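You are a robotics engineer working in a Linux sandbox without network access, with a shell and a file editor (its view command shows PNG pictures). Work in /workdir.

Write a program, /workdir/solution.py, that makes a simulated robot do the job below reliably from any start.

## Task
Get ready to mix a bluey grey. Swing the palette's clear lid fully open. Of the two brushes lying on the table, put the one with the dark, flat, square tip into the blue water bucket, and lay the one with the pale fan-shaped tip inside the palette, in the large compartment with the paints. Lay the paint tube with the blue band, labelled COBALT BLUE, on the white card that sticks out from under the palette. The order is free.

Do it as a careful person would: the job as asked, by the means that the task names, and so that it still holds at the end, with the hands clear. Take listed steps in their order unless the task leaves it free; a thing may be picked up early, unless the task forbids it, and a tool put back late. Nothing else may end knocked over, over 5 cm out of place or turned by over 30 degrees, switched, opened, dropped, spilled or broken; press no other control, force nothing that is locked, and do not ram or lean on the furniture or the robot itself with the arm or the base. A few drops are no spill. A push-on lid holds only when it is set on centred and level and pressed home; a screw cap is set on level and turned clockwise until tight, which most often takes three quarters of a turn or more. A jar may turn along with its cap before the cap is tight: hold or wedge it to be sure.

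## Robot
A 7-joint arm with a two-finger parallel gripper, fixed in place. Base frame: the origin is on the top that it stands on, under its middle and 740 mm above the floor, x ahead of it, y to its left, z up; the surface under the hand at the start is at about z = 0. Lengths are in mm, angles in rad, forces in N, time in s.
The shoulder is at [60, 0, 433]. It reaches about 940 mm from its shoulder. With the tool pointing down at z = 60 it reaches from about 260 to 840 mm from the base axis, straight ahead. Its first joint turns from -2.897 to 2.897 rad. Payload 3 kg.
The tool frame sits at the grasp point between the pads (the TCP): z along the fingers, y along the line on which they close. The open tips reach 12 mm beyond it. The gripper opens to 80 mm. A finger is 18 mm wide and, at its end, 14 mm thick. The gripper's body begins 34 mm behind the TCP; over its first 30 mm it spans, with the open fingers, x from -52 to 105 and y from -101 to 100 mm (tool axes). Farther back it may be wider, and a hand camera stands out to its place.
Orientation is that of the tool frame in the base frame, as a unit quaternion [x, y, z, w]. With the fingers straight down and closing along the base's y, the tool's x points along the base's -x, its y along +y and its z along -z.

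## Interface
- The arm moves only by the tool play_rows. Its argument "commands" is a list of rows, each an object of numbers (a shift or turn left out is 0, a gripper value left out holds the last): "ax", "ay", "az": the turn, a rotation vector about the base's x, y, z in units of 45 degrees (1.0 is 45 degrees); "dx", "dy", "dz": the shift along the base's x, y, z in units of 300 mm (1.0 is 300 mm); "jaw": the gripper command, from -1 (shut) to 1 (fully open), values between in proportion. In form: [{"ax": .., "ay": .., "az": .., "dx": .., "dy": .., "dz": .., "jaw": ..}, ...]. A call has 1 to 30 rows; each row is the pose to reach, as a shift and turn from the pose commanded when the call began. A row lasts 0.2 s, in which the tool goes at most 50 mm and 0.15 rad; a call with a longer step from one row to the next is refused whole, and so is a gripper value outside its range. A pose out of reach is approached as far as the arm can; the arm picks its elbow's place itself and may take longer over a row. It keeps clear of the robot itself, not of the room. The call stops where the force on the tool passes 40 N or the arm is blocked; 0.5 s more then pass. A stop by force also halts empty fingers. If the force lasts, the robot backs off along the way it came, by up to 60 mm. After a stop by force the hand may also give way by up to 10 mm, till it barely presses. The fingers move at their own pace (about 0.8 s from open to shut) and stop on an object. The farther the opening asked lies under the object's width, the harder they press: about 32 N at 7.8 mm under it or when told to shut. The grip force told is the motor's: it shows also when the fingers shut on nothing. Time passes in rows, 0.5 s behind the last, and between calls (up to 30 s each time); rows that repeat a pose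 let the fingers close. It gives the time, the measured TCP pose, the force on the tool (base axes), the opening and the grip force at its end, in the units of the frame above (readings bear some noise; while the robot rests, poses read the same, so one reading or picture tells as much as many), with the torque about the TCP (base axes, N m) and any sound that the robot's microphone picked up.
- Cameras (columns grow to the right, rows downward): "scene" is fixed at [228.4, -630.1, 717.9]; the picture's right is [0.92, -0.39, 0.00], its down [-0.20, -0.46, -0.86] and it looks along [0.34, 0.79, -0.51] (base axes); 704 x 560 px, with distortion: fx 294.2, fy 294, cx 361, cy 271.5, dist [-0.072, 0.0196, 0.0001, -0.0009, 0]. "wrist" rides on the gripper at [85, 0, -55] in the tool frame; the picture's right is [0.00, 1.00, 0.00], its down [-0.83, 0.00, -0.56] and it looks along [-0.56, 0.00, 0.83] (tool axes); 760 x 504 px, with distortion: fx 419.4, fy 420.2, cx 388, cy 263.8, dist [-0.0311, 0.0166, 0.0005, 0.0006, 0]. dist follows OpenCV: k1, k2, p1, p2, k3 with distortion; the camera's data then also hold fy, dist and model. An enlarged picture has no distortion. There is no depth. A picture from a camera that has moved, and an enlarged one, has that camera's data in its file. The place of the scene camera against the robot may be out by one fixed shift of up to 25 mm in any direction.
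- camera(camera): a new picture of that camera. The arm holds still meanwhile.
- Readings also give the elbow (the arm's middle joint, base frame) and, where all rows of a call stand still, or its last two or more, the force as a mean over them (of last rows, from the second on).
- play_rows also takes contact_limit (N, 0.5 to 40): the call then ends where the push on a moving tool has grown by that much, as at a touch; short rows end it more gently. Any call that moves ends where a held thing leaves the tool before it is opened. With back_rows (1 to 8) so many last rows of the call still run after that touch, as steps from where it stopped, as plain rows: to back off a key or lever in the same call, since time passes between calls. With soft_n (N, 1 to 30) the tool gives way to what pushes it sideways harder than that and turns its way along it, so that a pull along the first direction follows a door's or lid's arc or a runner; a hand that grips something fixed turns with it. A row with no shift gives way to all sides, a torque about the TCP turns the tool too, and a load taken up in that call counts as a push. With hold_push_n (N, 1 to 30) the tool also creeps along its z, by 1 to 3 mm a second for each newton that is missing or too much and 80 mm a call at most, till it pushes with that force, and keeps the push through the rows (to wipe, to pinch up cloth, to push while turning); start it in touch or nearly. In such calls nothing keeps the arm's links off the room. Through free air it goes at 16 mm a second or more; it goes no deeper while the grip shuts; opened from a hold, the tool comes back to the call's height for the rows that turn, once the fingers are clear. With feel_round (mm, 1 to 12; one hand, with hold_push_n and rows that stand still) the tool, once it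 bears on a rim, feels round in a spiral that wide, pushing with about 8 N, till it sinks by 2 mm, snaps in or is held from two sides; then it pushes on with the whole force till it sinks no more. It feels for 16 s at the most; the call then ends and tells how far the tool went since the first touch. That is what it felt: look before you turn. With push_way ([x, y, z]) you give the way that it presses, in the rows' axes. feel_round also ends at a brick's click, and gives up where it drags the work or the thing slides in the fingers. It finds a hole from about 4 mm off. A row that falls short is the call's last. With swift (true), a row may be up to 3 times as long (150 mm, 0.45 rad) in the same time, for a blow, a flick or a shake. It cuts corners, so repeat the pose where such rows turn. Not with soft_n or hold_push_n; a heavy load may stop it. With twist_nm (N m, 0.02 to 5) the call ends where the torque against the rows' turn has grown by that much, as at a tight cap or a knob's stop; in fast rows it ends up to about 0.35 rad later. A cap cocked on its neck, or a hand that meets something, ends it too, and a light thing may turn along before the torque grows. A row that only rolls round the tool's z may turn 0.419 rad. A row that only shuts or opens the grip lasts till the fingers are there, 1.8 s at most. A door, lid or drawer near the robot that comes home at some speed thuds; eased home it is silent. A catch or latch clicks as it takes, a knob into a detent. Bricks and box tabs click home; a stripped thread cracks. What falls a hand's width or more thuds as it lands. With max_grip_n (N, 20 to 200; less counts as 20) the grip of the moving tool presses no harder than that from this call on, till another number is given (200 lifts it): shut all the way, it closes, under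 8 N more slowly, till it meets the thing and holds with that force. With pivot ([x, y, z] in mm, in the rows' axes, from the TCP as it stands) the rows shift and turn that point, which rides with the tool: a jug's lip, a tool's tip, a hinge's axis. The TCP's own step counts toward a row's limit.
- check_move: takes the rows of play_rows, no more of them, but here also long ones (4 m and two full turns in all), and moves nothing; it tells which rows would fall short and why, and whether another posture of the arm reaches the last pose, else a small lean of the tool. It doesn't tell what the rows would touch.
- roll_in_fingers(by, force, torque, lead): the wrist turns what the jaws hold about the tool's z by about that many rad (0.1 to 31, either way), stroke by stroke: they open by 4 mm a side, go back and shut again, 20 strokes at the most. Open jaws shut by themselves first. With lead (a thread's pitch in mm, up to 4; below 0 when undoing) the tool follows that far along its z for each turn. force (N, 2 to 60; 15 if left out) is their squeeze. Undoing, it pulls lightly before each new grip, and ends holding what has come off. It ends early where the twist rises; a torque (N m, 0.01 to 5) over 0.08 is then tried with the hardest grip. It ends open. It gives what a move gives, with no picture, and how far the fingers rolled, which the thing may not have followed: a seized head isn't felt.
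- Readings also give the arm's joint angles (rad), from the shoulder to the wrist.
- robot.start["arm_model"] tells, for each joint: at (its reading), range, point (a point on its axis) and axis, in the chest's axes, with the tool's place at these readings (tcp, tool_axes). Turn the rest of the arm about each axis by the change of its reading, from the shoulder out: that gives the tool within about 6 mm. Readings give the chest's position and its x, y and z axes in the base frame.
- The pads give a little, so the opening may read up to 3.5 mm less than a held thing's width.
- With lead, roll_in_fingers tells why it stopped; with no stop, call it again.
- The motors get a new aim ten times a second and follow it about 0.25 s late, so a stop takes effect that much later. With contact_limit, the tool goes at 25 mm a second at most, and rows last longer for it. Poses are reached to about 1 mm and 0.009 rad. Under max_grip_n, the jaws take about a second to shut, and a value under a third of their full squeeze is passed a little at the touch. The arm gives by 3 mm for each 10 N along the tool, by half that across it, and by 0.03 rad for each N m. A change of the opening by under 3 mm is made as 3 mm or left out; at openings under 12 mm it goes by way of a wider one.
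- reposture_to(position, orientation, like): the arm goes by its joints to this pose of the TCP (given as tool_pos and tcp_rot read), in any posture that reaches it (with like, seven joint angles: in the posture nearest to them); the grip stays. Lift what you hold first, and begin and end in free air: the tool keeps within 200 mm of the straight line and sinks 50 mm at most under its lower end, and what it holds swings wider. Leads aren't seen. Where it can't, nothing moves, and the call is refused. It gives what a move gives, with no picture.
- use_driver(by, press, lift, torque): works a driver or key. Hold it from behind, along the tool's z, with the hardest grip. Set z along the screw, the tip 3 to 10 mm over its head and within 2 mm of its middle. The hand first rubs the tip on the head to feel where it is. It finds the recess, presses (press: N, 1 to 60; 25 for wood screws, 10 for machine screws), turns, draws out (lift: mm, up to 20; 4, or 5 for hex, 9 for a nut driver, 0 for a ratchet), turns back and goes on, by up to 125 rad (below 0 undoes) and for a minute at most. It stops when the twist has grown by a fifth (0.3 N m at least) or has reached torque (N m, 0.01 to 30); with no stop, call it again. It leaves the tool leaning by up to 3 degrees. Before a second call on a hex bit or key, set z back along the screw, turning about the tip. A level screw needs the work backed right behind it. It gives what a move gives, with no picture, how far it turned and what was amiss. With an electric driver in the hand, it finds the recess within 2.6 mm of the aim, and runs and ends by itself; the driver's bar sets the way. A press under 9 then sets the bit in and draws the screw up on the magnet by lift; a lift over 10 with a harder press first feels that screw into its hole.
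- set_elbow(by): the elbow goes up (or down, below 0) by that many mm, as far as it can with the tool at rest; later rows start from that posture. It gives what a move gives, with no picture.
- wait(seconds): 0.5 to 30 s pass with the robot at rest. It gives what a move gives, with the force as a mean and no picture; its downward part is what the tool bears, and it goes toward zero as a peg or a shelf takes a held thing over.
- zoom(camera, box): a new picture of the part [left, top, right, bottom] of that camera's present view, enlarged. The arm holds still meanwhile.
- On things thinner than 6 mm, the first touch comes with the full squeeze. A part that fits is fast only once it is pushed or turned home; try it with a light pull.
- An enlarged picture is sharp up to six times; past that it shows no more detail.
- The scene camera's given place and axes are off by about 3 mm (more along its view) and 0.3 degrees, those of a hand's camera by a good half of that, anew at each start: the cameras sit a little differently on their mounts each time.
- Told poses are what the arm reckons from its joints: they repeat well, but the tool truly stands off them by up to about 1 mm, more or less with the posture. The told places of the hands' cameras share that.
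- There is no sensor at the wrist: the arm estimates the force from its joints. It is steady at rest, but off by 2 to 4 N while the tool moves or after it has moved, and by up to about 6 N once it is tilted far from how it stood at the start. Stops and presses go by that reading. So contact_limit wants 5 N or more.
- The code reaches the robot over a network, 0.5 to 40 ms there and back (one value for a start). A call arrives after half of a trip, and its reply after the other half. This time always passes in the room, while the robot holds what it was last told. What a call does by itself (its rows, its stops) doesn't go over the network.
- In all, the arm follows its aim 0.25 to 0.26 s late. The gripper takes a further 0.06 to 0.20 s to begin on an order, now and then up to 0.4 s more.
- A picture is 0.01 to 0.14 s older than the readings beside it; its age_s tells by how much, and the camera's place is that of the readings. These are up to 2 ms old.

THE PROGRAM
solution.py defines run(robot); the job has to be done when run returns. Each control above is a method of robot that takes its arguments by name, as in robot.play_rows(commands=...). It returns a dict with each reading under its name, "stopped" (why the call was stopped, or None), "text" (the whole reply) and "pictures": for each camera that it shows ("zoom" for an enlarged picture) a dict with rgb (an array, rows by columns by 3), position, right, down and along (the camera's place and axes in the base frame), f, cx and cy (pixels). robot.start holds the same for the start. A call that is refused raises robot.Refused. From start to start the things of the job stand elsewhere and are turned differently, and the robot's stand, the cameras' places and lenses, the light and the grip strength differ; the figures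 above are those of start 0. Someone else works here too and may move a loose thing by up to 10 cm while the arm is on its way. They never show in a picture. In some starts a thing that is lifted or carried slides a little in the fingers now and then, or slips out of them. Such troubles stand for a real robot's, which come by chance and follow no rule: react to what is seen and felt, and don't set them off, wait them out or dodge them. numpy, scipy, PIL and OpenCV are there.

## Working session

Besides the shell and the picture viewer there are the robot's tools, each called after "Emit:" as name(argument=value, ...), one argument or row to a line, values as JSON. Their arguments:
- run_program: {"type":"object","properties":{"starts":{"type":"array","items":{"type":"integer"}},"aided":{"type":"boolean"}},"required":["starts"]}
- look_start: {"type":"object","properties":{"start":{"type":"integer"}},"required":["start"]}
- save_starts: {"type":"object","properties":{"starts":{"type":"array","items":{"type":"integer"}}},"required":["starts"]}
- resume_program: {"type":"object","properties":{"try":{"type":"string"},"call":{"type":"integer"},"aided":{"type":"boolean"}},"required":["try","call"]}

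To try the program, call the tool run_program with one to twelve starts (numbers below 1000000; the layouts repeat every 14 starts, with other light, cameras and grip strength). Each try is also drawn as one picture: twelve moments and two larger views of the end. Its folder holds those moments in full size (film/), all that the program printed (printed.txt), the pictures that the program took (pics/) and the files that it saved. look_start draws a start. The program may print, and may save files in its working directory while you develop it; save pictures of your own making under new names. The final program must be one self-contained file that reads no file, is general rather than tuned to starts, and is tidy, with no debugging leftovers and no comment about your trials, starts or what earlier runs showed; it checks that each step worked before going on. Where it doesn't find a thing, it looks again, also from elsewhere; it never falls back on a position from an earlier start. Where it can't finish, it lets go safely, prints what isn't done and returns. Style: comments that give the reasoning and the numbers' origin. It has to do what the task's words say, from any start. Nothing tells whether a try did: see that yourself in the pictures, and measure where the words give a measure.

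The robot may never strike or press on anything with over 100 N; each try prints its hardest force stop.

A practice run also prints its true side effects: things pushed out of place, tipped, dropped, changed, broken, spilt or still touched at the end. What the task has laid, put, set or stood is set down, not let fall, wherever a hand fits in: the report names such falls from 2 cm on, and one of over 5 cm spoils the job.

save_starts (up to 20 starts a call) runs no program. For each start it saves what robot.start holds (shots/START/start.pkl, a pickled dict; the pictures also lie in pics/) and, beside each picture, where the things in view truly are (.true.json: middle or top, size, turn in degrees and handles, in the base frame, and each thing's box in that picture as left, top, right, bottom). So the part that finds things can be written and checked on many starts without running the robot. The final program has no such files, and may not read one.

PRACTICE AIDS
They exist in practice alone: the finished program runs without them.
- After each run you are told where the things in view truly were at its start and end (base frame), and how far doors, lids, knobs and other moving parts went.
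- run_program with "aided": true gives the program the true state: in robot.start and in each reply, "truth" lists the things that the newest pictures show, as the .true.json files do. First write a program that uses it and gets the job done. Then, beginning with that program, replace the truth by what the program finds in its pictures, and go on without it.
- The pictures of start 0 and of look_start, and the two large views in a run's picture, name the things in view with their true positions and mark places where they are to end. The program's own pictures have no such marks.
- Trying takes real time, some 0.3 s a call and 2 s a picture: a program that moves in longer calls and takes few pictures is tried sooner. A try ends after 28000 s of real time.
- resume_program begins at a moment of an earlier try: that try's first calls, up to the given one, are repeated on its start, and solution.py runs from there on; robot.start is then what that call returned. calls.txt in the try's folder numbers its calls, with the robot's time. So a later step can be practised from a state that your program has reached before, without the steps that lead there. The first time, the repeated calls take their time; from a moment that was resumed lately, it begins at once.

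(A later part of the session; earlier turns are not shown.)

```bash
cd /workdir; cat dev/p2*.py dev/p3*.py
```

```text
# --------------------------------------------------------------------------------------
# The arm's kinematics and its shape as a set of balls, for many postures at once.
# --------------------------------------------------------------------------------------

TIP = 12.0            # the fingertips reach this far beyond the TCP
FINGER_HALF = 9.0     # half of a finger's width


def hand_balls(opening):
    """Balls (x, y, z, radius) in the tool frame that fill the hand and its camera."""
    balls = [(x, y, -46, 11) for x in (-9, 9) for y in np.linspace(-91, 91, 14)]
    balls += [(0, y, -68, 27) for y in np.linspace(-77, 77, 7)]
    balls += [(0, y, -95, 28) for y in (-72, -40, 40, 76)]
    balls += [(-42, y, z, 14) for y in (-9, 9) for z in (-57, -76)]     # box on the back
    balls += [(90, 0, -67, 19), (66, 0, -78, 10), (46, 0, -88, 10)]     # camera and stalk
    for side in (-1, 1):
        # A finger is 14 mm thick at its end and about 26 mm where it leaves the body.
        for z, thickness in ((5, 14), (-4, 15), (-13, 21), (-22, 26), (-31, 26)):
            balls += [(x, side * (opening / 2 + thickness - 7), z, 7) for x in (-2.5, 2.5)]
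    return np.array(balls, float)


class Kinematics:
    """The arm as robot.start["arm_model"] describes it."""

    def __init__(self, start):
        model = start["arm_model"]
        chest = aimed(start["chest position"], start["chest axes"][2], start["chest axes"][0])
        self.zero = np.array(model["at"])
        self.low, self.high = np.array(model["range"]).T
        self.points = apply(chest, model["point"])
        self.axes = unit(np.array(model["axis"]) @ chest[:3, :3].T)
        self.tool_at_zero = chest @ aimed(model["tcp"], model["tool_axes"][2],
                                          model["tool_axes"][0])
        self.shoulder = self.points[1]
        self.twists = np.zeros((7, 4, 4))
        for twist, point, axis in zip(self.twists, self.points, self.axes):
            twist[:3, :3] = np.cross(np.eye(3), axis)
            twist[:3, 3] = np.cross(point, axis)
        self.links, self.balls = self._link_balls()

    def _link_balls(self):
        """Strings of balls along the links; the radii are read off pictures of the arm."""
        _, shoulder, upper, elbow, wrist, _, flange = self.points
        a = self.axes
        forearm = wrist - a[4] * np.dot(wrist - elbow, a[4])
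        housing = flange + a[6] * np.dot(wrist - flange, a[6])
        tool = self.tool_at_zero
        strings = [  # link, from, to, radius, number of balls
            (1, shoulder - 65 * a[1], shoulder + 65 * a[1], 68, 3),
            (2, shoulder + 90 * a[2], upper - 60 * a[2], 68, 4),
            (3, elbow - 55 * a[3], elbow + 55 * a[3], 62, 3),
            (4, forearm + 40 * a[4], forearm + 140 * a[4], 60, 3),
            (4, forearm + 190 * a[4] + 35 * a[5], wrist + 85 * a[5], 46, 6),
            (5, wrist, wrist + 45 * a[5], 58, 2),
            (5, housing - 35 * a[6], housing + 20 * a[6], 54, 2),
            (6, apply(tool, (0, 0, -150)), apply(tool, (0, 0, -118)), 46, 2),
            (6, apply(tool, (0, -42, -133)), apply(tool, (0, -64, -133)), 30, 2)]
        links, balls = [], []
        for link, first, last, radius, count in strings:
            for centre in np.linspace(first, last, count):
                links.append(link)
                balls.append([*centre, radius])
        return np.array(links), np.array(balls)

    def motions(self, postures):
        """How each link has moved since the model's readings: (postures, 7, 4, 4)."""
        angles = (np.atleast_2d(postures) - self.zero)[:, :, None, None]
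        moves = (np.eye(4) + np.sin(angles) * self.twists
                 + (1 - np.cos(angles)) * (self.twists @ self.twists))
        for joint in range(1, 7):
            moves[:, joint] = moves[:, joint - 1] @ moves[:, joint]
        return moves

    def tool(self, postures):
        return self.motions(postures)[:, 6] @ self.tool_at_zero

    def shape(self, postures, carried):
        """Centres of the links' balls and of those carried in the tool frame, and radii."""
        moves = self.motions(postures)
        own = moves[:, self.links]
        arm = np.einsum("nbij,bj->nbi", own[..., :3, :3], self.balls[:, :3]) + own[..., :3, 3]
        tools = moves[:, 6] @ self.tool_at_zero
        hand = carried[:, :3] @ tools[:, :3, :3].transpose(0, 2, 1) + tools[:, None, :3, 3]
        return np.concatenate([arm, hand], axis=1), np.r_[self.balls[:, 3], carried[:, 3]]

    def slack(self, postures):
        """The least distance of any joint from the ends of its range."""
        return np.minimum(postures - self.low, self.high - postures).min(axis=-1)

    def solve(self, targets, seeds, rounds=60, centring=0.0):
        """Damped least squares from each seed; gives the postures and which of them arrived.

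        With centring, the spare seventh freedom draws the joints away from their limits.
        """
        postures = np.array(seeds, float)
        middle, half = (self.high + self.low) / 2, (self.high - self.low) / 2
        arrived = np.zeros(len(postures), bool)
        busy = np.arange(len(postures))
        for round_ in range(rounds):
            moves = self.motions(postures[busy])
            tools = moves[:, 6] @ self.tool_at_zero
            turn = targets[busy, :3, :3] @ tools[:, :3, :3].transpose(0, 2, 1)
            # 300 mm count as much as 1 rad, which is about the arm's lever.
            error = np.hstack([(targets[busy, :3, 3] - tools[:, :3, 3]) / 300,
                               Rotation.from_matrix(turn).as_rotvec()])
            near = np.abs(error).max(axis=1) < 2e-3
            drawing = centring > 0 and round_ < rounds // 2
            if not drawing:
                arrived[busy[near]] = True
                busy, moves, tools, error = busy[~near], moves[~near], tools[~near], error[~near]
                if not len(busy):
                    break
            axes = np.einsum("njab,jb->nja", moves[..., :3, :3], self.axes)
            points = np.einsum("njab,jb->nja", moves[..., :3, :3], self.points) + moves[..., :3, 3]
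            columns = np.concatenate([np.cross(axes, tools[:, None, :3, 3] - points) / 300, axes], 2)
            drift = -centring * drawing * ((postures[busy] - middle) / half) ** 5
            error -= np.einsum("nj,njk->nk", drift, columns)
            normal = columns.transpose(0, 2, 1) @ columns + 1e-3 * np.eye(6)
            step = drift + (columns @ np.linalg.solve(normal, error[..., None]))[..., 0]
            step /= np.maximum(1, np.abs(step).max(axis=1, keepdims=True) / 0.4)
            postures[busy] = np.clip(postures[busy] + step, self.low + 0.03, self.high - 0.03)
        return postures, arrived


# --------------------------------------------------------------------------------------
# What the arm has to keep clear of, and the search for postures and ways that do.
# --------------------------------------------------------------------------------------

def box(frame, xs, ys, zs):
    """The signed distance from a box that is given by its spans in a frame."""
    spans = np.array([xs, ys, zs], float)
    middle, half = apply(frame, spans.mean(axis=1)), np.ptp(spans, axis=1) / 2

    def distance(points):
        x, y, z = (np.abs((points - middle) @ frame[:3, :3]) - half).T
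        outside = np.maximum(x, 0) ** 2 + np.maximum(y, 0) ** 2 + np.maximum(z, 0) ** 2
        return np.sqrt(outside) + np.minimum(np.maximum(np.maximum(x, y), z), 0)
    return distance


def turned_shape(centre, *outline):
    """The distance from a round thing; outline: (radius, z, radius, z, half thickness) lines."""
    def distance(points):
        radius = np.hypot(points[:, 0] - centre[0], points[:, 1] - centre[1])
        least = np.inf
        for r0, z0, r1, z1, half in outline:
            dr, dz = r1 - r0, z1 - z0
            part = np.clip(((radius - r0) * dr + (points[:, 2] - z0) * dz) / (dr**2 + dz**2), 0, 1)
            gap = np.hypot(radius - r0 - part * dr, points[:, 2] - z0 - part * dz) - half
            least = np.minimum(least, gap)
        return least
    return distance


def lid_frame(tray, angle):
    """The lid's frame: on the hinge, x towards the tab, z through the lid's top."""
    return tray @ pose(HINGE, (0, -angle, 0))


class Room:
    """Named solids, each a function that gives the distances of points from it."""

    def __init__(self, kinematics):
        base = np.eye(4)
        self.column = turned_shape(kinematics.shoulder, (0, 130, 0, 400, 88))
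        self.solids = {
            "table": lambda points: points[:, 2],
            "plate": box(base, *PLATE),
            "pedestal": turned_shape((0, 0), (115, 0, 115, 80, 10), (0, 40, 80, 40, 40)),
            "post": turned_shape((-170, 165), (0, 100, 0, 1200, 45))}

    def set_furniture(self, card):
        """The chest under the card, the easel behind it and the cluttered ends of the table."""
        self.solids.update(
            chest=box(card, (-125, CARD_X[1]), CARD_Y, (0, CARD_Z)),
            knobs=box(card, (0, 146), (-50, -20), (25, 120)),
            easel=box(card, (-700, -183), (-110, 420), (0, 420)),
            canvas=box(card, (-700, -178), (-160, 460), (405, 1200)),
            clutter_behind=box(card, (-700, -330), (-1200, 0), (0, 300)),
            clutter_beside=box(card, (-700, 205), (-1200, -605), (0, 230)),
            chair=box(card, (-700, 260), (520, 1200), (0, 330)))

    def set_palette(self, tray, lid_angles):
        """The tray, and its lid at each of the angles at which it may stand."""
        xs, ys, zs = (-TRAY_X, TRAY_X), (-TRAY_Y, TRAY_Y), (CARD_Z, TRAY_RIM_Z)
        parts = [box(tray, xs, ys, (CARD_Z, TRAY_FLOOR_Z)),
                 box(tray, (TRAY_X - 6, TRAY_X), ys, zs),
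                 box(tray, (-TRAY_X, 6 - TRAY_X), ys, zs),
                 box(tray, xs, (-TRAY_Y, 6 - TRAY_Y), zs),
                 box(tray, xs, (DIVIDER_Y - 3, TRAY_Y), zs),
                 box(tray, (60, 125), (125, 145), (180, 196))]    # a brush handle juts out here
        leaves = [box(lid_frame(tray, angle), (-5, TAB_END), (-LID_HALF_WIDTH, LID_HALF_WIDTH),
                      (LID_SKIRT, LID_TOP)) for angle in lid_angles]
        self.solids["tray"] = lambda points: np.min([part(points) for part in parts], axis=0)
        self.solids["lid"] = lambda points: np.min([leaf(points) for leaf in leaves], axis=0)

    def set_bucket(self, centre):
        """Its wall, its rim, and all round it the place where its wire handle may hang."""
        lip = BUCKET_HEIGHT - 6
        self.solids["bucket"] = turned_shape(
            centre, (BUCKET_FOOT - 2, 0, BUCKET_MOUTH + 2, lip, 4),
            (BUCKET_MOUTH + 5, lip, BUCKET_RIM - 2, lip - 14, 6), (116, 160, 100, 90, 6))

    def distance(self, points, names=None):
        """The least distance of each point from the named solids, or from all of them."""
        points = np.asarray(points, float)
        gaps = [solid(points.reshape(-1, 3)) for name, solid in self.solids.items()
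                if names is None or name in names]
        return np.min(gaps, axis=0).reshape(points.shape[:-1])

    def standing(self):
        """The names of all solids but the table."""
        return self.solids.keys() - {"table"}

    def hides(self, eyes, points):
        """Whether something opaque stands on the line from each eye to its point."""
        lines = np.linspace(*np.broadcast_arrays(eyes, points), 80)[:-2]
        return self.distance(lines, self.solids.keys() - {"lid"}).min(axis=0) < 0


LINK_BERTH = 10.0     # the links are modelled more coarsely than the hand, and the elbow drifts
WAY_BERTH = 30.0      # kept from everything on the way between two places of work
JOINT_SWEEP = (1.5, 1.5, 1, 1, 0.7, 0.7, 0.4)      # roughly how much of the arm each joint moves


class Planner:
    def __init__(self, kinematics):
        self.kinematics = kinematics
        self.room = Room(kinematics)
        self.random = np.random.default_rng(0)

    def clearance(self, postures, carried, ignore=()):
        """For each posture, the least gap to the room and between the arm's own parts.

        The solids in ignore are ignored by the fingers and what they hold only. Balls with a
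        negative radius mark where a held thing might swing to; they may brush the table.
        """
        postures = np.atleast_2d(postures)
        if len(postures) > 400:
            return np.concatenate([self.clearance(part, carried, ignore)
                                   for part in np.array_split(postures, len(postures) // 200)])
        centres, radii = self.kinematics.shape(postures, carried)
        links = np.r_[self.kinematics.links, np.full(len(carried), 7)]
        working = np.r_[np.zeros(len(self.kinematics.links), bool), carried[:, 2] > -35]
        padded = radii + LINK_BERTH * (links < 6)
        points = centres.reshape(-1, 3)
        gaps = self.room.column(points).reshape(len(postures), -1) - padded
        least = gaps[:, links >= 4].min(axis=1)
        for name, solid in self.room.solids.items():
            gaps = solid(points).reshape(len(postures), -1) - padded
            counted = (links > 1) & ~(working & (name in ignore) | (radii < 0) & (name == "table"))
            least = np.minimum(least, gaps[:, counted].min(axis=1))
        # The hand can fold back onto the upper arm, the elbow and the forearm. It always
        # stands close to the forearm's end, so this gap is counted twice as wide.
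        outer, inner = links == 7, links <= 4
        apart = np.linalg.norm(centres[:, outer, None] - centres[:, None, inner], axis=-1)
        apart -= radii[outer, None] + radii[None, inner]
        return np.minimum(least, 2 * apart.min(axis=(1, 2)) + 10)

    def seeds(self, targets, present):
        """Starting postures for each target: the present one and elbow-up ones facing it."""
        wrists = targets[:, :3, 3] - 210 * targets[:, :3, 2] - self.kinematics.shoulder
        family = [(0, 0.2, 0, 1.9, 0, 1.1, -0.8), (0, 0.2, 0, 1.9, 0, 1.1, 1.5),
                  (0, 0.2, 0, 1.9, 0, 1.1, -3.0), (-0.2, 0.4, 0, 1.9, 1.5, 1.2, 0),
                  (0.2, 0.4, 0, 1.9, -1.5, 1.2, -1.5)]
        seeds = np.tile(np.vstack([family, present]), (len(targets), 1, 1))
        seeds[:, :-1, 0] += np.arctan2(wrists[:, 1], wrists[:, 0])[:, None]
        return np.clip(seeds, self.kinematics.low + 0.1, self.kinematics.high - 0.1)

    def follow(self, tracks, key, present, carried, ignore=(), berth=2.0):
        """Postures that take the tool along tracks (candidates, waypoints, 4, 4).

        The hardest waypoint, key, is solved first. From there the joints move as little as
        they can, as the arm's own controller moves them. Gives for each solution the index
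        of its track, its postures and a cost for its nearness to obstacles and joint limits.
        """
        kinematics = self.kinematics
        if not len(tracks):
            return np.zeros(0, int), np.zeros((0, 1, 7)), np.zeros(0)
        tracks = np.array(tracks)
        seeds = self.seeds(tracks[:, key], present)
        index = np.repeat(np.arange(len(tracks)), seeds.shape[1])
        found, good = kinematics.solve(tracks[index, key], seeds.reshape(-1, 7), centring=0.3)
        _, distinct = np.unique(np.c_[index, np.round(found / 0.5)][good], axis=0,
                                return_index=True)
        index, found = index[good][distinct], found[good][distinct]
        count = tracks.shape[1]
        key %= count
        postures = np.repeat(found[:, None], count, axis=1)
        gap = np.full(len(index), np.inf)
        for at in [key, *range(key - 1, -1, -1), *range(key + 1, count)]:
            if not len(index):
                break
            before = postures[:, at + np.sign(key - at)]
            postures[:, at], good = kinematics.solve(tracks[index, at], before, rounds=25)
            good &= np.abs(postures[:, at] - before).max(axis=1) < 0.7
            good &= kinematics.slack(postures[:, at]) > 0.08
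            gap = np.minimum(gap, self.clearance(postures[:, at], carried, ignore))
            good &= gap > berth
            index, postures, gap = index[good], postures[good], gap[good]
        slack = kinematics.slack(postures).min(axis=1)
        # Below about 0.75 rad the elbow is nearly straight and the tool's path gets unsteady.
        stretch = np.maximum(0, 0.95 - postures[:, :, 3].min(axis=1))
        cost = (4 * np.maximum(0, 0.35 - slack) + 3 * stretch
                + 2 * np.exp(-(gap - berth) / 10) + 0.3 * np.abs(postures[:, key, 2]))
        return index, postures, cost

    def way(self, start, goal, carried, risk=None, barred=()):
        """Postures from start to goal between which the joints can go straight, or None.

        A lazily checked road map. risk rates tool positions that the way should shun, and it
        keeps away from the barred postures.
        """
        kinematics = self.kinematics
        ends = np.array([start, goal])
        end_gaps, end_tools = self.clearance(ends, carried), kinematics.tool(ends)

        def passable(postures):
            # Near its ends the way may be as tight as they are; the berth grows from there.
            travelled = np.abs(postures[:, None] - ends).max(axis=2)
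            needed = np.minimum(WAY_BERTH, (end_gaps - 3 + 60 * travelled).min(axis=1))
            good = self.clearance(postures, carried) >= needed
            for posture in barred:
                good &= np.abs(postures - posture).max(axis=1) > np.minimum(0.2, travelled.min(1) / 2)
            return good

        # Good places to pass: over and behind each end, and folded up near the robot's own axis.
        backed = np.array([shifted(tool, up * UP - back * tool[:3, 2]) for tool in end_tools
                           for up in (0, 60, 130, 220) for back in (0, 80)])
        backed, good = kinematics.solve(backed, np.repeat(ends, 8, axis=0))
        folded = [(turn, lean, 0, bend, 0, 1.4, roll) for turn, *_, roll in np.linspace(*ends, 4)
                  for lean, bend in ((-0.5, 2.0), (-0.3, 2.5))]
        fresh = passes = np.vstack([backed[good], folded])
        nodes, clear, blocked = ends, set(), set()
        # Later rounds scatter their postures more widely, and prefer short stretches.
        for spread, power in ((0.15, 1), (0.3, 1.6), (0.6, 2.5)):
            pairs = self.random.choice(np.vstack([ends, passes]), (160, 2))
            mixed = pairs[:, 0] + self.random.random((160, 1)) * (pairs[:, 1] - pairs[:, 0])
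            fresh = np.vstack([fresh, mixed + self.random.normal(0, spread, mixed.shape)])
            fresh = fresh[kinematics.slack(fresh) > 0.08]
            nodes, fresh = np.vstack([nodes, fresh[passable(fresh)]]), fresh[:0]
            lengths = np.linalg.norm((nodes[:, None] - nodes) * JOINT_SWEEP, axis=2) ** power
            if risk is not None:
                first, second = np.triu_indices(len(nodes))
                rated = np.zeros_like(lengths)
                for part in (1 / 6, 1 / 2, 5 / 6):
                    between = nodes[first] + part * (nodes[second] - nodes[first])
                    rated[first, second] += risk(kinematics.tool(between)) / 3
                lengths *= 1 + np.maximum(rated, rated.T)
            lengths += 0.25                      # each halt costs a little
            for a, b in blocked:
                lengths[a, b] = lengths[b, a] = np.inf
            for _ in range(int(60 * power**2)):
                _, previous = dijkstra(lengths, indices=1, return_predecessors=True)
                if previous[0] < 0:
                    break
                chain = [0]
                while chain[-1] != 1:
                    chain.append(previous[chain[-1]])
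                for a, b in set(zip(chain, chain[1:])) - clear:
                    steps = int(np.abs(nodes[a] - nodes[b]).max() / 0.025) + 2
                    if not passable(np.linspace(nodes[a], nodes[b], steps)).all():
                        blocked.add((a, b))
                        lengths[a, b] = lengths[b, a] = np.inf
                        break
                    clear.add((a, b))
                else:
                    return nodes[chain]
        return None
```

```bash
cd /workdir; cat dev/p4*.py dev/p5*.py
```

```text
# --------------------------------------------------------------------------------------
# Moving the arm.
# --------------------------------------------------------------------------------------

class Setback(Exception):
    """A step did not go as planned; the thing has to be looked for again."""


class Lost(Setback):
    """Trying again would not help."""


class Arm:
    def __init__(self, robot):
        self.robot = robot
        self.reading = robot.start
        self.kinematics = Kinematics(robot.start)
        self.planner = Planner(self.kinematics)
        self.load = None          # balls in the tool frame for the thing held, if any
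        self.camera_shift = np.zeros(3)     # of the hand's camera from its told place
        self.least_width = 0.0    # an opening under this tells that the thing is gone

    @property
    def tool(self):
        result = pose(self.reading["tool_pos"])
        result[:3, :3] = Rotation.from_quat(self.reading["tcp_rot"]).as_matrix()
        return result

    @property
    def posture(self):
        return np.array(self.reading["joint angles"], float)

    @property
    def width(self):
        return max(0.0, self.reading["gripper_width"])

    def carried(self):
        """The hand, its load, and where that would hang if it swung down between the pads."""
        if self.load is None:
            return hand_balls(self.width)
        balls = [hand_balls(self.width), self.load]
        for swing in rad([-60, -40, -20, 20, 40, 60]):
            swung = apply(pose(turn=(0, swing, 0)), self.load[:, :3])
            lower = swung[:, 2] > self.load[:, 2] + 15
            balls.append(np.c_[swung[lower], np.full(lower.sum(), 10 - WAY_BERTH)])
        return np.vstack(balls)

    def _take(self, reply):
        """Notes a reply's readings; gives why the call was stopped, or None."""
        self.reading = reply
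        trace(self, reply)  #DEV
        stopped = reply["stopped"]
        if self.load is not None and (self.width < self.least_width
                                      or "left the tool" in (stopped or "")):
            self.load = None
            raise Setback("it slipped out of the fingers")
        return stopped

    def _rows(self, poses, opening=None):
        # Rows count from the commanded pose, which is the measured one to about 1 mm.
        here, rows = self.tool, []
        if self.load is not None:
            opening = 0          # said anew each time, since a stop by force can slacken the grip
        for target in poses:
            values = np.r_[(target[:3, 3] - here[:3, 3]) / 300, turn_between(here, target) / rad(45)]
            row = dict(zip(("dx", "dy", "dz", "ax", "ay", "az"), values.tolist()))
            if opening is not None:
                row["jaw"] = opening / 40 - 1
            rows.append(row)
        return rows

    def glide(self, targets, step=25.0, **options):
        """Goes straight through the targets, step mm to a row; gives why it stopped, or None."""
        poses = [self.tool]
        for target in targets:
            poses += interpolate(poses[-1], target, step, min(0.12, step / 150))
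        for first in range(1, len(poses), 30):
            stopped = self._take(self.robot.play_rows(
                commands=self._rows(poses[first:first + 30]), **options))
            if stopped:
                return stopped
        return None

    def set_opening(self, opening, **options):
        self._take(self.robot.play_rows(commands=self._rows([self.tool], opening), **options))

    def wait(self, seconds):
        self._take(self.robot.wait(seconds=seconds))

    def travel(self, goal, risk=None):
        """Goes to a posture along a clear way, in hops short enough to be straight."""
        barred = []
        for _ in range(5):
            way = self.planner.way(self.posture, goal, self.carried(), risk, barred)
            if way is None:
                raise Setback("no clear way was found")
            for posture in self._hops(way):
                try:
                    if self._hop(posture):
                        break
                except self.robot.Refused:      # it keeps a wider berth from itself
                    log("REFUSED", self.posture.round(2), posture.round(2))  #DEV
                    break
            else:
                return
            if np.linalg.norm(self.reading["force"]) > 15:
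                break
            barred.append((self.posture + posture) / 2)
        raise Setback("the arm was stopped on its way")

    def _hops(self, way):
        for first, last in zip(way, way[1:]):
            tcp = self.kinematics.tool(np.linspace(first, last, 12))[:, :3, 3]
            length = np.linalg.norm(np.diff(tcp, axis=0), axis=1).sum()
            count = int(max(length / 280, np.abs(last - first)[:6].max() / 0.9)) + 1
            yield from np.linspace(first, last, count + 1)[1:]

    def _hop(self, posture):
        target = self.kinematics.tool(posture)[0]
        return self._take(self.robot.reposture_to(
            position=target[:3, 3].tolist(), like=posture.tolist(),
            orientation=Rotation.from_matrix(target[:3, :3]).as_quat().tolist()))

    def picture(self, camera):
        reply = self.robot.camera(camera=camera)
        keep(self, reply, camera)  #DEV
        picture = self.masked(reply["pictures"][camera])
        if camera == "wrist":
            picture.origin += self.camera_shift @ picture.axes
        return picture

    def masked(self, shot):
        """A picture taken in the present posture, with what the arm hides marked in it."""
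        centres, radii = self.kinematics.shape(self.posture, hand_balls(self.width))
        hand = slice(len(self.kinematics.links), None)
        centres[0, hand] = apply(self.tool, hand_balls(self.width)[:, :3])   # read, not modelled
        return Picture(shot).blocked_by(centres[0], radii)


# --------------------------------------------------------------------------------------
# Pictures, and the fitting of a thing's outline to them.
# --------------------------------------------------------------------------------------

LIGHT, CRIMSON, GOLD, BLUE, GREEN, TINT = range(6)      # what a picture is read for
SURROUNDINGS = 1400.0      # the arm's reach, a brush's length and a bucket's width


def ramp(values, low, high):
    return np.clip((values - low) / (high - low), 0, 1)


def colour_maps(rgb):
    """How light, crimson, ... each pixel is. Colours are ratios, so exposure drops out."""
    logs = np.log(cv2.GaussianBlur(rgb.astype(np.float32), (0, 0), 0.7) + 10)
    tints = logs - logs.mean(axis=2, keepdims=True)
    # The table, the card and the robot are grey or white: the commonest tint is the cast.
    samples, cast = tints[::4, ::4].reshape(-1, 3), np.zeros(3, np.float32)
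    for width in (0.12, 0.08, 0.05, 0.04):
        near = samples[np.abs(samples - cast).max(axis=1) < width]
        cast = np.median(near, axis=0) if len(near) else cast
    red, green, blue = np.moveaxis(tints - cast, 2, 0)
    # Crimson has more blue than green in it; wood, brass and orange paint have less.
    return [logs.mean(axis=2) / 0.6,
            ramp(red - green, 0.08, 0.45) * ramp(blue - green, -0.08, 0.04),
            ramp(red - blue, 0.10, 0.45) * ramp(green - blue, 0.04, 0.20),
            ramp(blue - (red + green) / 2, 0.15, 0.60) * ramp(blue - green, 0.0, 0.2),
            ramp(green - red, 0.0, 0.20),
            (blue - red) / 0.25]


class Picture:
    def __init__(self, shot):
        self.origin = np.array(shot["position"], float)
        left, _, right = np.linalg.svd([shot["right"], shot["down"], shot["along"]])
        self.axes = left @ right
        self.focal = np.array([shot["f"], shot.get("fy", shot["f"])], float)
        self.centre = np.array([shot["cx"], shot["cy"]], float)
        self.dist = np.array(shot.get("dist", [0] * 5), float)
        self.maps = [np.ascontiguousarray(map_, np.float32) for map_ in colour_maps(shot["rgb"])]
        self.open = np.ones(shot["rgb"].shape[:2], np.uint8)     # 0 where the view is blocked

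    def project(self, points):
        """Pixels of points; those behind or far beside the camera land outside the picture."""
        x, y, depth = np.moveaxis((points - self.origin) @ self.axes.T, -1, 0)
        x, y = x / np.maximum(depth, 1), y / np.maximum(depth, 1)
        square = np.minimum(x * x + y * y, 4)
        k1, k2, p1, p2, k3 = self.dist
        radial = 1 + square * (k1 + square * (k2 + square * k3))
        bent = np.stack([x * radial + 2 * p1 * x * y + p2 * (square + 2 * x * x),
                         y * radial + 2 * p2 * x * y + p1 * (square + 2 * y * y)], axis=-1)
        bent[(depth < 1) | (square >= 4)] = -9
        return (bent * self.focal + self.centre).astype(np.float32)

    def rays(self, pixels):
        matrix = np.vstack([np.c_[np.diag(self.focal), self.centre], UP])
        flat = cv2.undistortPoints(np.array(pixels, float).reshape(-1, 1, 2), matrix, self.dist)
        return unit(np.c_[flat[:, 0], np.ones(len(flat))] @ self.axes)

    def ground(self, pixels, height):
        """The points at this height that these pixels show; very far ones above the horizon."""
        rays = self.rays(pixels)
        return self.origin + rays * (self.origin[2] - height) / np.maximum(-rays[:, 2:], 1e-3)

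    def nearby(self, pixels, height):
        """Like ground, but only those points that lie within the arm's surroundings."""
        points = self.ground(pixels, height) if len(pixels) else np.zeros((0, 3))
        return points[np.linalg.norm(points, axis=1) < SURROUNDINGS]

    def blocked_by(self, centres, radii):
        """A copy in which what these balls cover counts as unseen."""
        result = copy.copy(self)
        result.open = self.open.copy()
        x, y, depth = ((centres - self.origin) @ self.axes.T).T
        for pixel, radius, ahead, off in zip(self.project(centres), radii, depth, np.hypot(x, y)):
            if ahead > radius and off < 2 * ahead:
                size = self.focal[0] * radius / np.sqrt(ahead**2 - radius**2)
                cv2.circle(result.open, (int(pixel[0]), int(pixel[1])), int(size) + 2, 0, -1)
        return result

    def shows(self, pixels):
        return cv2.remap(self.open, np.ascontiguousarray(pixels), None, cv2.INTER_NEAREST)

    def read(self, colour, pixels):
        return cv2.remap(self.maps[colour], np.ascontiguousarray(pixels), None, cv2.INTER_LINEAR)

    def patches(self, colour, threshold, least_area):
        """The pixels of each connected patch of a colour, the largest patch first."""
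        mask = (cv2.GaussianBlur(self.maps[colour], (0, 0), 1.0) > threshold) & (self.open > 0)
        labels, _ = ndimage.label(mask, np.ones((3, 3)))
        patches = [np.argwhere(labels[span] == number + 1)[:, ::-1] + (span[1].start, span[0].start)
                   for number, span in enumerate(ndimage.find_objects(labels))]
        return sorted((patch for patch in patches if len(patch) >= least_area), key=len)[::-1]


def edge(first, last, outward, colour, weight=1.0, count=4, depth=30.0):
    """Spots along an edge on whose inner side there is more of a colour, for depth mm."""
    parts = (np.arange(count)[:, None] + 0.5) / count
    return [[*spot, *unit(outward), depth, colour, weight]
            for spot in np.add(first, parts * np.subtract(last, first))]


def flanks(first, last, colour, weight=1.0, count=4):
    """The edges to both sides of the x axis; first and last are (x, half width, z)."""
    run, rise = last[0] - first[0], last[1] - first[1]
    return [spot for side in (1, -1) for spot in edge(
        np.multiply(first, (1, side, 1)), np.multiply(last, (1, side, 1)), (-rise, side * run, 0),
        colour, weight, count, depth=(first[1] + last[1]) / 2)]


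def ring(centre, radius, colour, weight=1.0, count=6, depth=None):
    """The edge of a level disc."""
    return [[*np.add(centre, radius * heading(angle)), *heading(angle), depth or radius, colour,
             weight] for angle in np.arange(count) * 2 * np.pi / count]


class Outline:
    """A thing's edges in its own frame. A thing that is round about its x or z axis (round_about
    0 or 2) shows its outline across the line of sight, from wherever it is seen."""

    def __init__(self, spots, round_about=None):
        spots = np.array(spots)
        self.points, self.outward = spots[:, :3], spots[:, 3:6]
        self.depths, self.colours, self.weights = spots[:, 6:].T
        self.middle = self.points.mean(axis=0)
        self.round_about = round_about

    def _facing(self, frames, origin):
        turns = frames[:, :3, :3]
        if self.round_about is None:
            return turns
        axis, sight = turns[:, :, self.round_about], origin - frames[:, :3, 3]
        towards = unit(sight - axis * np.sum(sight * axis, axis=1, keepdims=True))
        x, z = (axis, towards) if self.round_about == 0 else (towards, axis)
        return np.stack([x, np.cross(z, x), z], axis=2)

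    def match(self, pictures, frames, spread):
        """How well the edges show at each frame (up to 1), and the share of them in view.

        Each edge is read spread mm, and at least 1.5 pixels, to either side of it.
        """
        frames = np.reshape(frames, (-1, 4, 4))
        total, in_view = np.zeros((2, len(frames)))
        for picture in pictures:
            turns = self._facing(frames, picture.origin).transpose(0, 2, 1)
            points, outward = self.points @ turns + frames[:, None, :3, 3], self.outward @ turns
            sight = points - picture.origin
            distance = np.linalg.norm(sight, axis=2)
            across = np.sqrt(np.maximum(0.1, 1 - (np.sum(sight * outward, axis=2) / distance)**2))
            offset = np.maximum(spread, 1.5 * distance / picture.focal[0] / across)
            inner = picture.project(points - outward * np.minimum(offset, self.depths)[..., None])
            outer = picture.project(points + outward * offset[..., None])
            seen = picture.shows(inner) & picture.shows(outer)
            for colour in np.unique(self.colours).astype(int):
                own = self.colours == colour
                step = picture.read(colour, inner[:, own]) - picture.read(colour, outer[:, own])
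                total += (np.clip(step, -1, 1) * seen[:, own]) @ self.weights[own]
            in_view += seen @ np.abs(self.weights)
        whole = np.abs(self.weights).sum() * len(pictures)
        return total / whole, in_view / whole

    def fit(self, pictures, frame, freedom, spreads):
        """Improves a frame by random trials that close in on the best ones.

        freedom tells how far off it may be, as shifts along and turns about its own axes.
        Gives the frame, its match and the share in view.
        """
        random = np.random.default_rng(0)
        mean, scatter = np.zeros(6), np.diag(np.array(freedom, float))

        def moved(changes):
            moves = np.tile(np.eye(4), (len(changes), 1, 1))
            moves[:, :3, :3] = Rotation.from_rotvec(changes[:, 3:]).as_matrix()
            moves[:, :3, 3] = changes[:, :3] + self.middle - moves[:, :3, :3] @ self.middle
            return frame @ moves

        for spread in spreads:
            noise = random.normal(size=(60 * np.count_nonzero(freedom), 6))
            changes = mean + noise @ scatter.T
            order = np.argsort(-self.match(pictures, moved(changes), spread)[0])
            best = noise[order[:len(order) // 8]]
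            mean = mean + scatter @ best.mean(axis=0)
            scatter = scatter @ np.linalg.cholesky(0.8 * np.cov(best.T) + 0.2 * np.eye(6))
        frame = moved(mean[None])[0]
        match, in_view = self.match(pictures, frame, spreads[-1])
        return frame, match[0], in_view[0]

    def search(self, pictures, guesses, freedom, spreads, tries=4):
        """Fits the most promising of many guesses that differ; the best result comes first."""
        guesses, results = np.reshape(guesses, (-1, 4, 4)), []
        matches = np.concatenate([np.zeros(0)] + [
            self.match(pictures, guesses[first:first + 2000], spreads[0])[0]
            for first in range(0, len(guesses), 2000)])
        while len(results) < tries and np.any(matches > 0):
            chosen = guesses[np.argmax(matches)]
            results.append(self.fit(pictures, chosen, freedom, spreads))
            matches[(np.linalg.norm(guesses[:, :3, 3] - chosen[:3, 3], axis=1) < 30)
                    & (guesses[:, :3, 0] @ chosen[:3, 0] > 0.95)] = 0
        return sorted(results, key=lambda result: -result[1])


def turned_about(places, anchor, turns):
    """Level frames, turned every way, that have their point anchor at one of the places."""
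    rounds = np.array([pose(turn=UP * angle) @ pose(np.negative(anchor))
                       for angle in np.arange(turns) * 2 * np.pi / turns])
    return np.reshape([shifted(rounds, place) for place in places], (-1, 4, 4))
```

```bash
cd /workdir; cat dev/p6*.py
```

```text
# --------------------------------------------------------------------------------------
# What the things look like, and how each is found in pictures.
# --------------------------------------------------------------------------------------

# Heaps of paint in the tray: x, y, radius, colour, weight (below 0: darker than around it).
PAINTS = [(-54, 27, 22, BLUE, 1), (-44, 58, 20, BLUE, 1), (-62, -69, 15, LIGHT, 0.1),
          (65, -50, 15, GOLD, 1), (65, -5, 16, GOLD, 1), (70, 34, 17, GREEN, 0.7),
          (77, 70, 15, GREEN, 0.7), (-62, -30, 19, LIGHT, -0.7), (32, 60, 21, LIGHT, -0.7),
          (-15, -112, 14, LIGHT, 0.7), (42, -98, 14, LIGHT, 0.7), (8, -60, 31, TINT, 0.7)]
TRAY_EDGES = (
    [spot for x, y, *heap in PAINTS for spot in ring((x, y, 161), *heap)]
    + edge((-105, -140, TRAY_RIM_Z), (-105, 140, TRAY_RIM_Z), (-1, 0, 0), LIGHT, count=12, depth=8)
    + edge((-95, TRAY_Y, TRAY_RIM_Z), (95, TRAY_Y, TRAY_RIM_Z), (0, 1, 0), LIGHT, count=12, depth=4)
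    + edge((102, -140, TRAY_RIM_Z), (102, 140, TRAY_RIM_Z), (-1, 0, 0), LIGHT, count=12, depth=4)
    + edge((-90, -151, TRAY_RIM_Z), (90, -151, TRAY_RIM_Z), (0, 1, 0), LIGHT, count=12, depth=4))
CARD_EDGES = (
    edge((-110, CARD_Y[0], CARD_Z), (122, CARD_Y[0], CARD_Z), (0, -1, 0), LIGHT, count=20, depth=9)
    + edge((CARD_X[1], -222, CARD_Z), (CARD_X[1], 150, CARD_Z), (1, 0, 0), LIGHT, count=24)
    + edge((-115, -222, CARD_Z), (-115, -180, CARD_Z), (-1, 0, 0), LIGHT, count=5))
TRAY, CARD, PALETTE = Outline(TRAY_EDGES), Outline(CARD_EDGES), Outline(TRAY_EDGES + CARD_EDGES)
# The clear lid shows by its skirt, a faint bluish line before the brown easel.
LID = Outline(edge((LID_LENGTH, -LID_HALF_WIDTH, LID_SKIRT), (LID_LENGTH, LID_HALF_WIDTH, LID_SKIRT),
                   (1, 0, 0), TINT, count=30, depth=2)
              + [spot for side in (1, -1) for spot in edge(
                  (40, side * LID_HALF_WIDTH, LID_SKIRT), (LID_LENGTH, side * LID_HALF_WIDTH, LID_SKIRT),
                  (0, side, 0), TINT, count=12, depth=2)])

# The bucket is blue below and smeared dark green above; x of its frame faces the camera.
BUCKET = Outline(
    ring((0, 0, BUCKET_HEIGHT - 4), BUCKET_RIM, GREEN, count=36, depth=12)
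    + ring((0, 0, BUCKET_HEIGHT - 4), BUCKET_RIM, LIGHT, -0.3, count=36, depth=12)
    + [spot for spot in ring((0, 0, 6), BUCKET_FOOT, BLUE, count=24) if spot[0] > 20]
    + [spot for side in (1, -1) for spot in edge(
        (0, side * 80, 20), (0, side * 92, 100), (0, side, 0), BLUE, count=5)], round_about=2)
BUCKET_MATCH = 0.21      # half of its edges are hidden from any side, so it reaches 0.25 to 0.45

# The tube lies on its cap and its crimp, so its axis sinks by 1 in 7 towards the crimp.
BAND_EDGES = (flanks((-10, 13.5, 1), (10, 14, -1), BLUE, 1.5, count=4)
              + edge((-11, -8, 13), (-11, 8, 13), (-1, 0, 0), BLUE, 1.5, depth=11)
              + edge((11, -8, 11), (11, 8, 11), (1, 0, 0), BLUE, 1.5, depth=11))
BAND = Outline(BAND_EDGES, round_about=0)
TUBE = Outline(BAND_EDGES + flanks((14, 14.5, -2), (70, 18.5, -10), LIGHT, count=8)
               + flanks((-36, 9, 4), (-26, 9, 4), LIGHT, count=2)
               + edge((72, -15, -10), (72, 15, -10), (1, 0, 0), LIGHT, depth=4)
               + edge((TUBE_CAP, -4, 5), (TUBE_CAP, 4, 5), (-1, 0, 0), LIGHT, count=2, depth=8),
               round_about=0)


def handle_edges(belly):
    """A crimson handle that swells to this radius, and its joint with the brass ferrule."""
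    return (flanks((2, 2, 0), (55, 0.84 * belly, 0), CRIMSON, count=6)
            + flanks((55, 0.84 * belly, 0), (105, belly, 0), CRIMSON, count=6)
            + flanks((105, belly, 0), (HANDLE - 2, 0.9 * belly, 0), CRIMSON, count=5)
            + edge((0, -1, 0), (0, 1, 0), (-1, 0, 0), CRIMSON, 2, count=2)
            + edge((HANDLE, -3, 2), (HANDLE, 3, 2), (1, 0, 0), CRIMSON, 2, count=2)
            + edge((HANDLE, -3, 2), (HANDLE, 3, 2), (-1, 0, 0), GOLD, 2, count=2))


FAN = Outline(handle_edges(4.1) + flanks((148, 3.7, 0), (FERRULE, 4.7, 0), GOLD)
              + flanks((179, 5.5, 0), (190, 18, 0), GOLD, count=3)
              + flanks((193, 17, 0), (199, 3, 0), GOLD, count=3), round_about=0)
FLAT = Outline(handle_edges(4.9) + flanks((150, 3.8, 0), (FERRULE - 2, 8.8, 0), GOLD, count=5)
               + edge((FERRULE, -8, 0), (FERRULE, 8, 0), (1, 0, 0), GOLD, count=6, depth=12)
               + flanks((181, 9, 0), (BRUSH - 2, 9, 0), LIGHT, -0.4), round_about=0)

NOTHING = (None, 0.0, 0.0)       # no frame, no match, nothing in view


def level(shift, turn):
    """The freedom of a thing that lies on a level top."""
    return (shift, shift, 0, 0, 0, turn)


def find_palette(picture, outline=PALETTE):
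    """The tray's frame and its match. Any blue or orange patch may be a heap of its paint."""
    guesses = []
    for colour, heap in ((BLUE, (-50, 42, 161)), (GOLD, (65, -5, 161))):
        middles = [patch.mean(axis=0) for patch in picture.patches(colour, 0.5, 8)[:40]]
        guesses += list(turned_about(picture.nearby(middles, heap[2]), heap, 48))
    results = outline.search([picture], guesses, level(15, 0.08), (14, 10, 7, 5, 3, 2))
    return results[0] if results else NOTHING


def find_bucket(picture):
    """The bucket's frame and its match; it is tried all over the table, every 25 mm."""
    steps = np.arange(-SURROUNDINGS, SURROUNDINGS, 25)
    places = np.stack(np.meshgrid(steps, steps, 0), axis=-1).reshape(-1, 3)
    places = places[picture.shows(picture.project(places[None] + 120 * UP))[0] > 0]
    results = BUCKET.search([picture], turned_about(places, (0, 0, 0), 1), level(15, 0),
                            (18, 12, 8, 6, 4), tries=3)
    return results[0] if results else NOTHING


def tube_guesses(picture, top):
    """Any blue patch may be the band of the tube, lying on a top of this height."""
    middles = [patch.mean(axis=0) for patch in picture.patches(BLUE, 0.5, 8)[:40]]
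    return turned_about(picture.nearby(middles, top + TUBE_AXIS_Z), (0, 0, 0), 24)


def streaks(picture):
    """The two end pixels of each long crimson patch."""
    found = []
    for patch in picture.patches(CRIMSON, 0.15, 12)[:60]:
        middle = patch.mean(axis=0)
        _, sizes, axes = np.linalg.svd(patch - middle, full_matrices=False)
        along = (patch - middle) @ axes[0]
        if sizes[0] > 3 * sizes[1] and np.ptp(along) > 10:
            found.append(middle + np.outer((along.min(), along.max()), axes[0]))
    return found[:25]


def brushes_through(point, direction):
    """The brushes, either way round, whose handles run through a point in this direction."""
    frames = []
    for x in (unit(direction), -unit(direction)):
        frame = aimed(point, UP - x * x[2], x)
        frames += [shifted(frame, -along * x) for along in np.arange(8, HANDLE, 10)]
    return frames


def brush_guesses(picture, top):
    """Any crimson streak may be part of a brush that lies on a top of this height."""
    pairs = [picture.nearby(ends, top + BRUSH_AXIS_Z) for ends in streaks(picture)]
    return [frame for pair in pairs if len(pair) == 2
            for frame in brushes_through(pair.mean(axis=0), pair[1] - pair[0])]


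def paleness(picture, frame):
    """How much of a brush's tip is tan (the fan) rather than dark; None if it isn't in view."""
    tip = apply(frame, [[(x, y, 0) for x in (185, 189, 193) for y in (-6, -3, 0, 3, 6)]])
    pixels = picture.project(tip)
    seen = picture.shows(pixels) > 0
    return picture.read(GOLD, pixels)[seen].mean() if seen.mean() > 0.5 else None


def brush_guesses_between(first, second):
    """Brushes at any height and slope, from two pictures.

    A streak and its camera span a plane, and the two pictures' planes cut in the brush.
    """
    guesses = []
    for near in [first.rays(ends) for ends in streaks(first)[:8]]:
        for far in [second.rays(ends) for ends in streaks(second)[:8]]:
            normal = np.cross(*far)
            ranges = normal @ (second.origin - first.origin) / (near @ normal)
            ends = first.origin + ranges[:, None] * near
            if ranges.min() > 0 and 15 < np.linalg.norm(ends[1] - ends[0]) < BRUSH:
                guesses += brushes_through(ends.mean(axis=0), ends[1] - ends[0])
    return guesses


def fit_brushes(pictures, guesses, freedom):
    """(outline, frame, match) of each brush at the guesses; its tip tells which one it is."""
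    results = [(match, frame) for outline in (FAN, FLAT) for frame, match, in_view
               in outline.search(pictures, guesses, freedom, (6, 4, 3, 2, 1.5, 1.5, 1), tries=6)
               if in_view > 0.6]
    brushes, taken = [], []
    for match, frame in sorted(results, key=lambda result: -result[0]):
        # One handle may have been fitted both ways round and as both kinds.
        middle = apply(frame, (HANDLE / 2, 0, 0))
        if any(abs(frame[:3, 0] @ other[:3, 0]) > 0.95
               and np.all(np.abs(apply(np.linalg.inv(other), middle) - (HANDLE / 2, 0, 0))
                          < (HANDLE, 12, 40)) for other in taken):
            continue
        taken.append(frame)
        tips = [tip for tip in (paleness(picture, frame) for picture in pictures) if tip is not None]
        if tips:
            brushes.append((FAN if np.mean(tips) > 0.35 else FLAT, frame, match))
    return brushes
```

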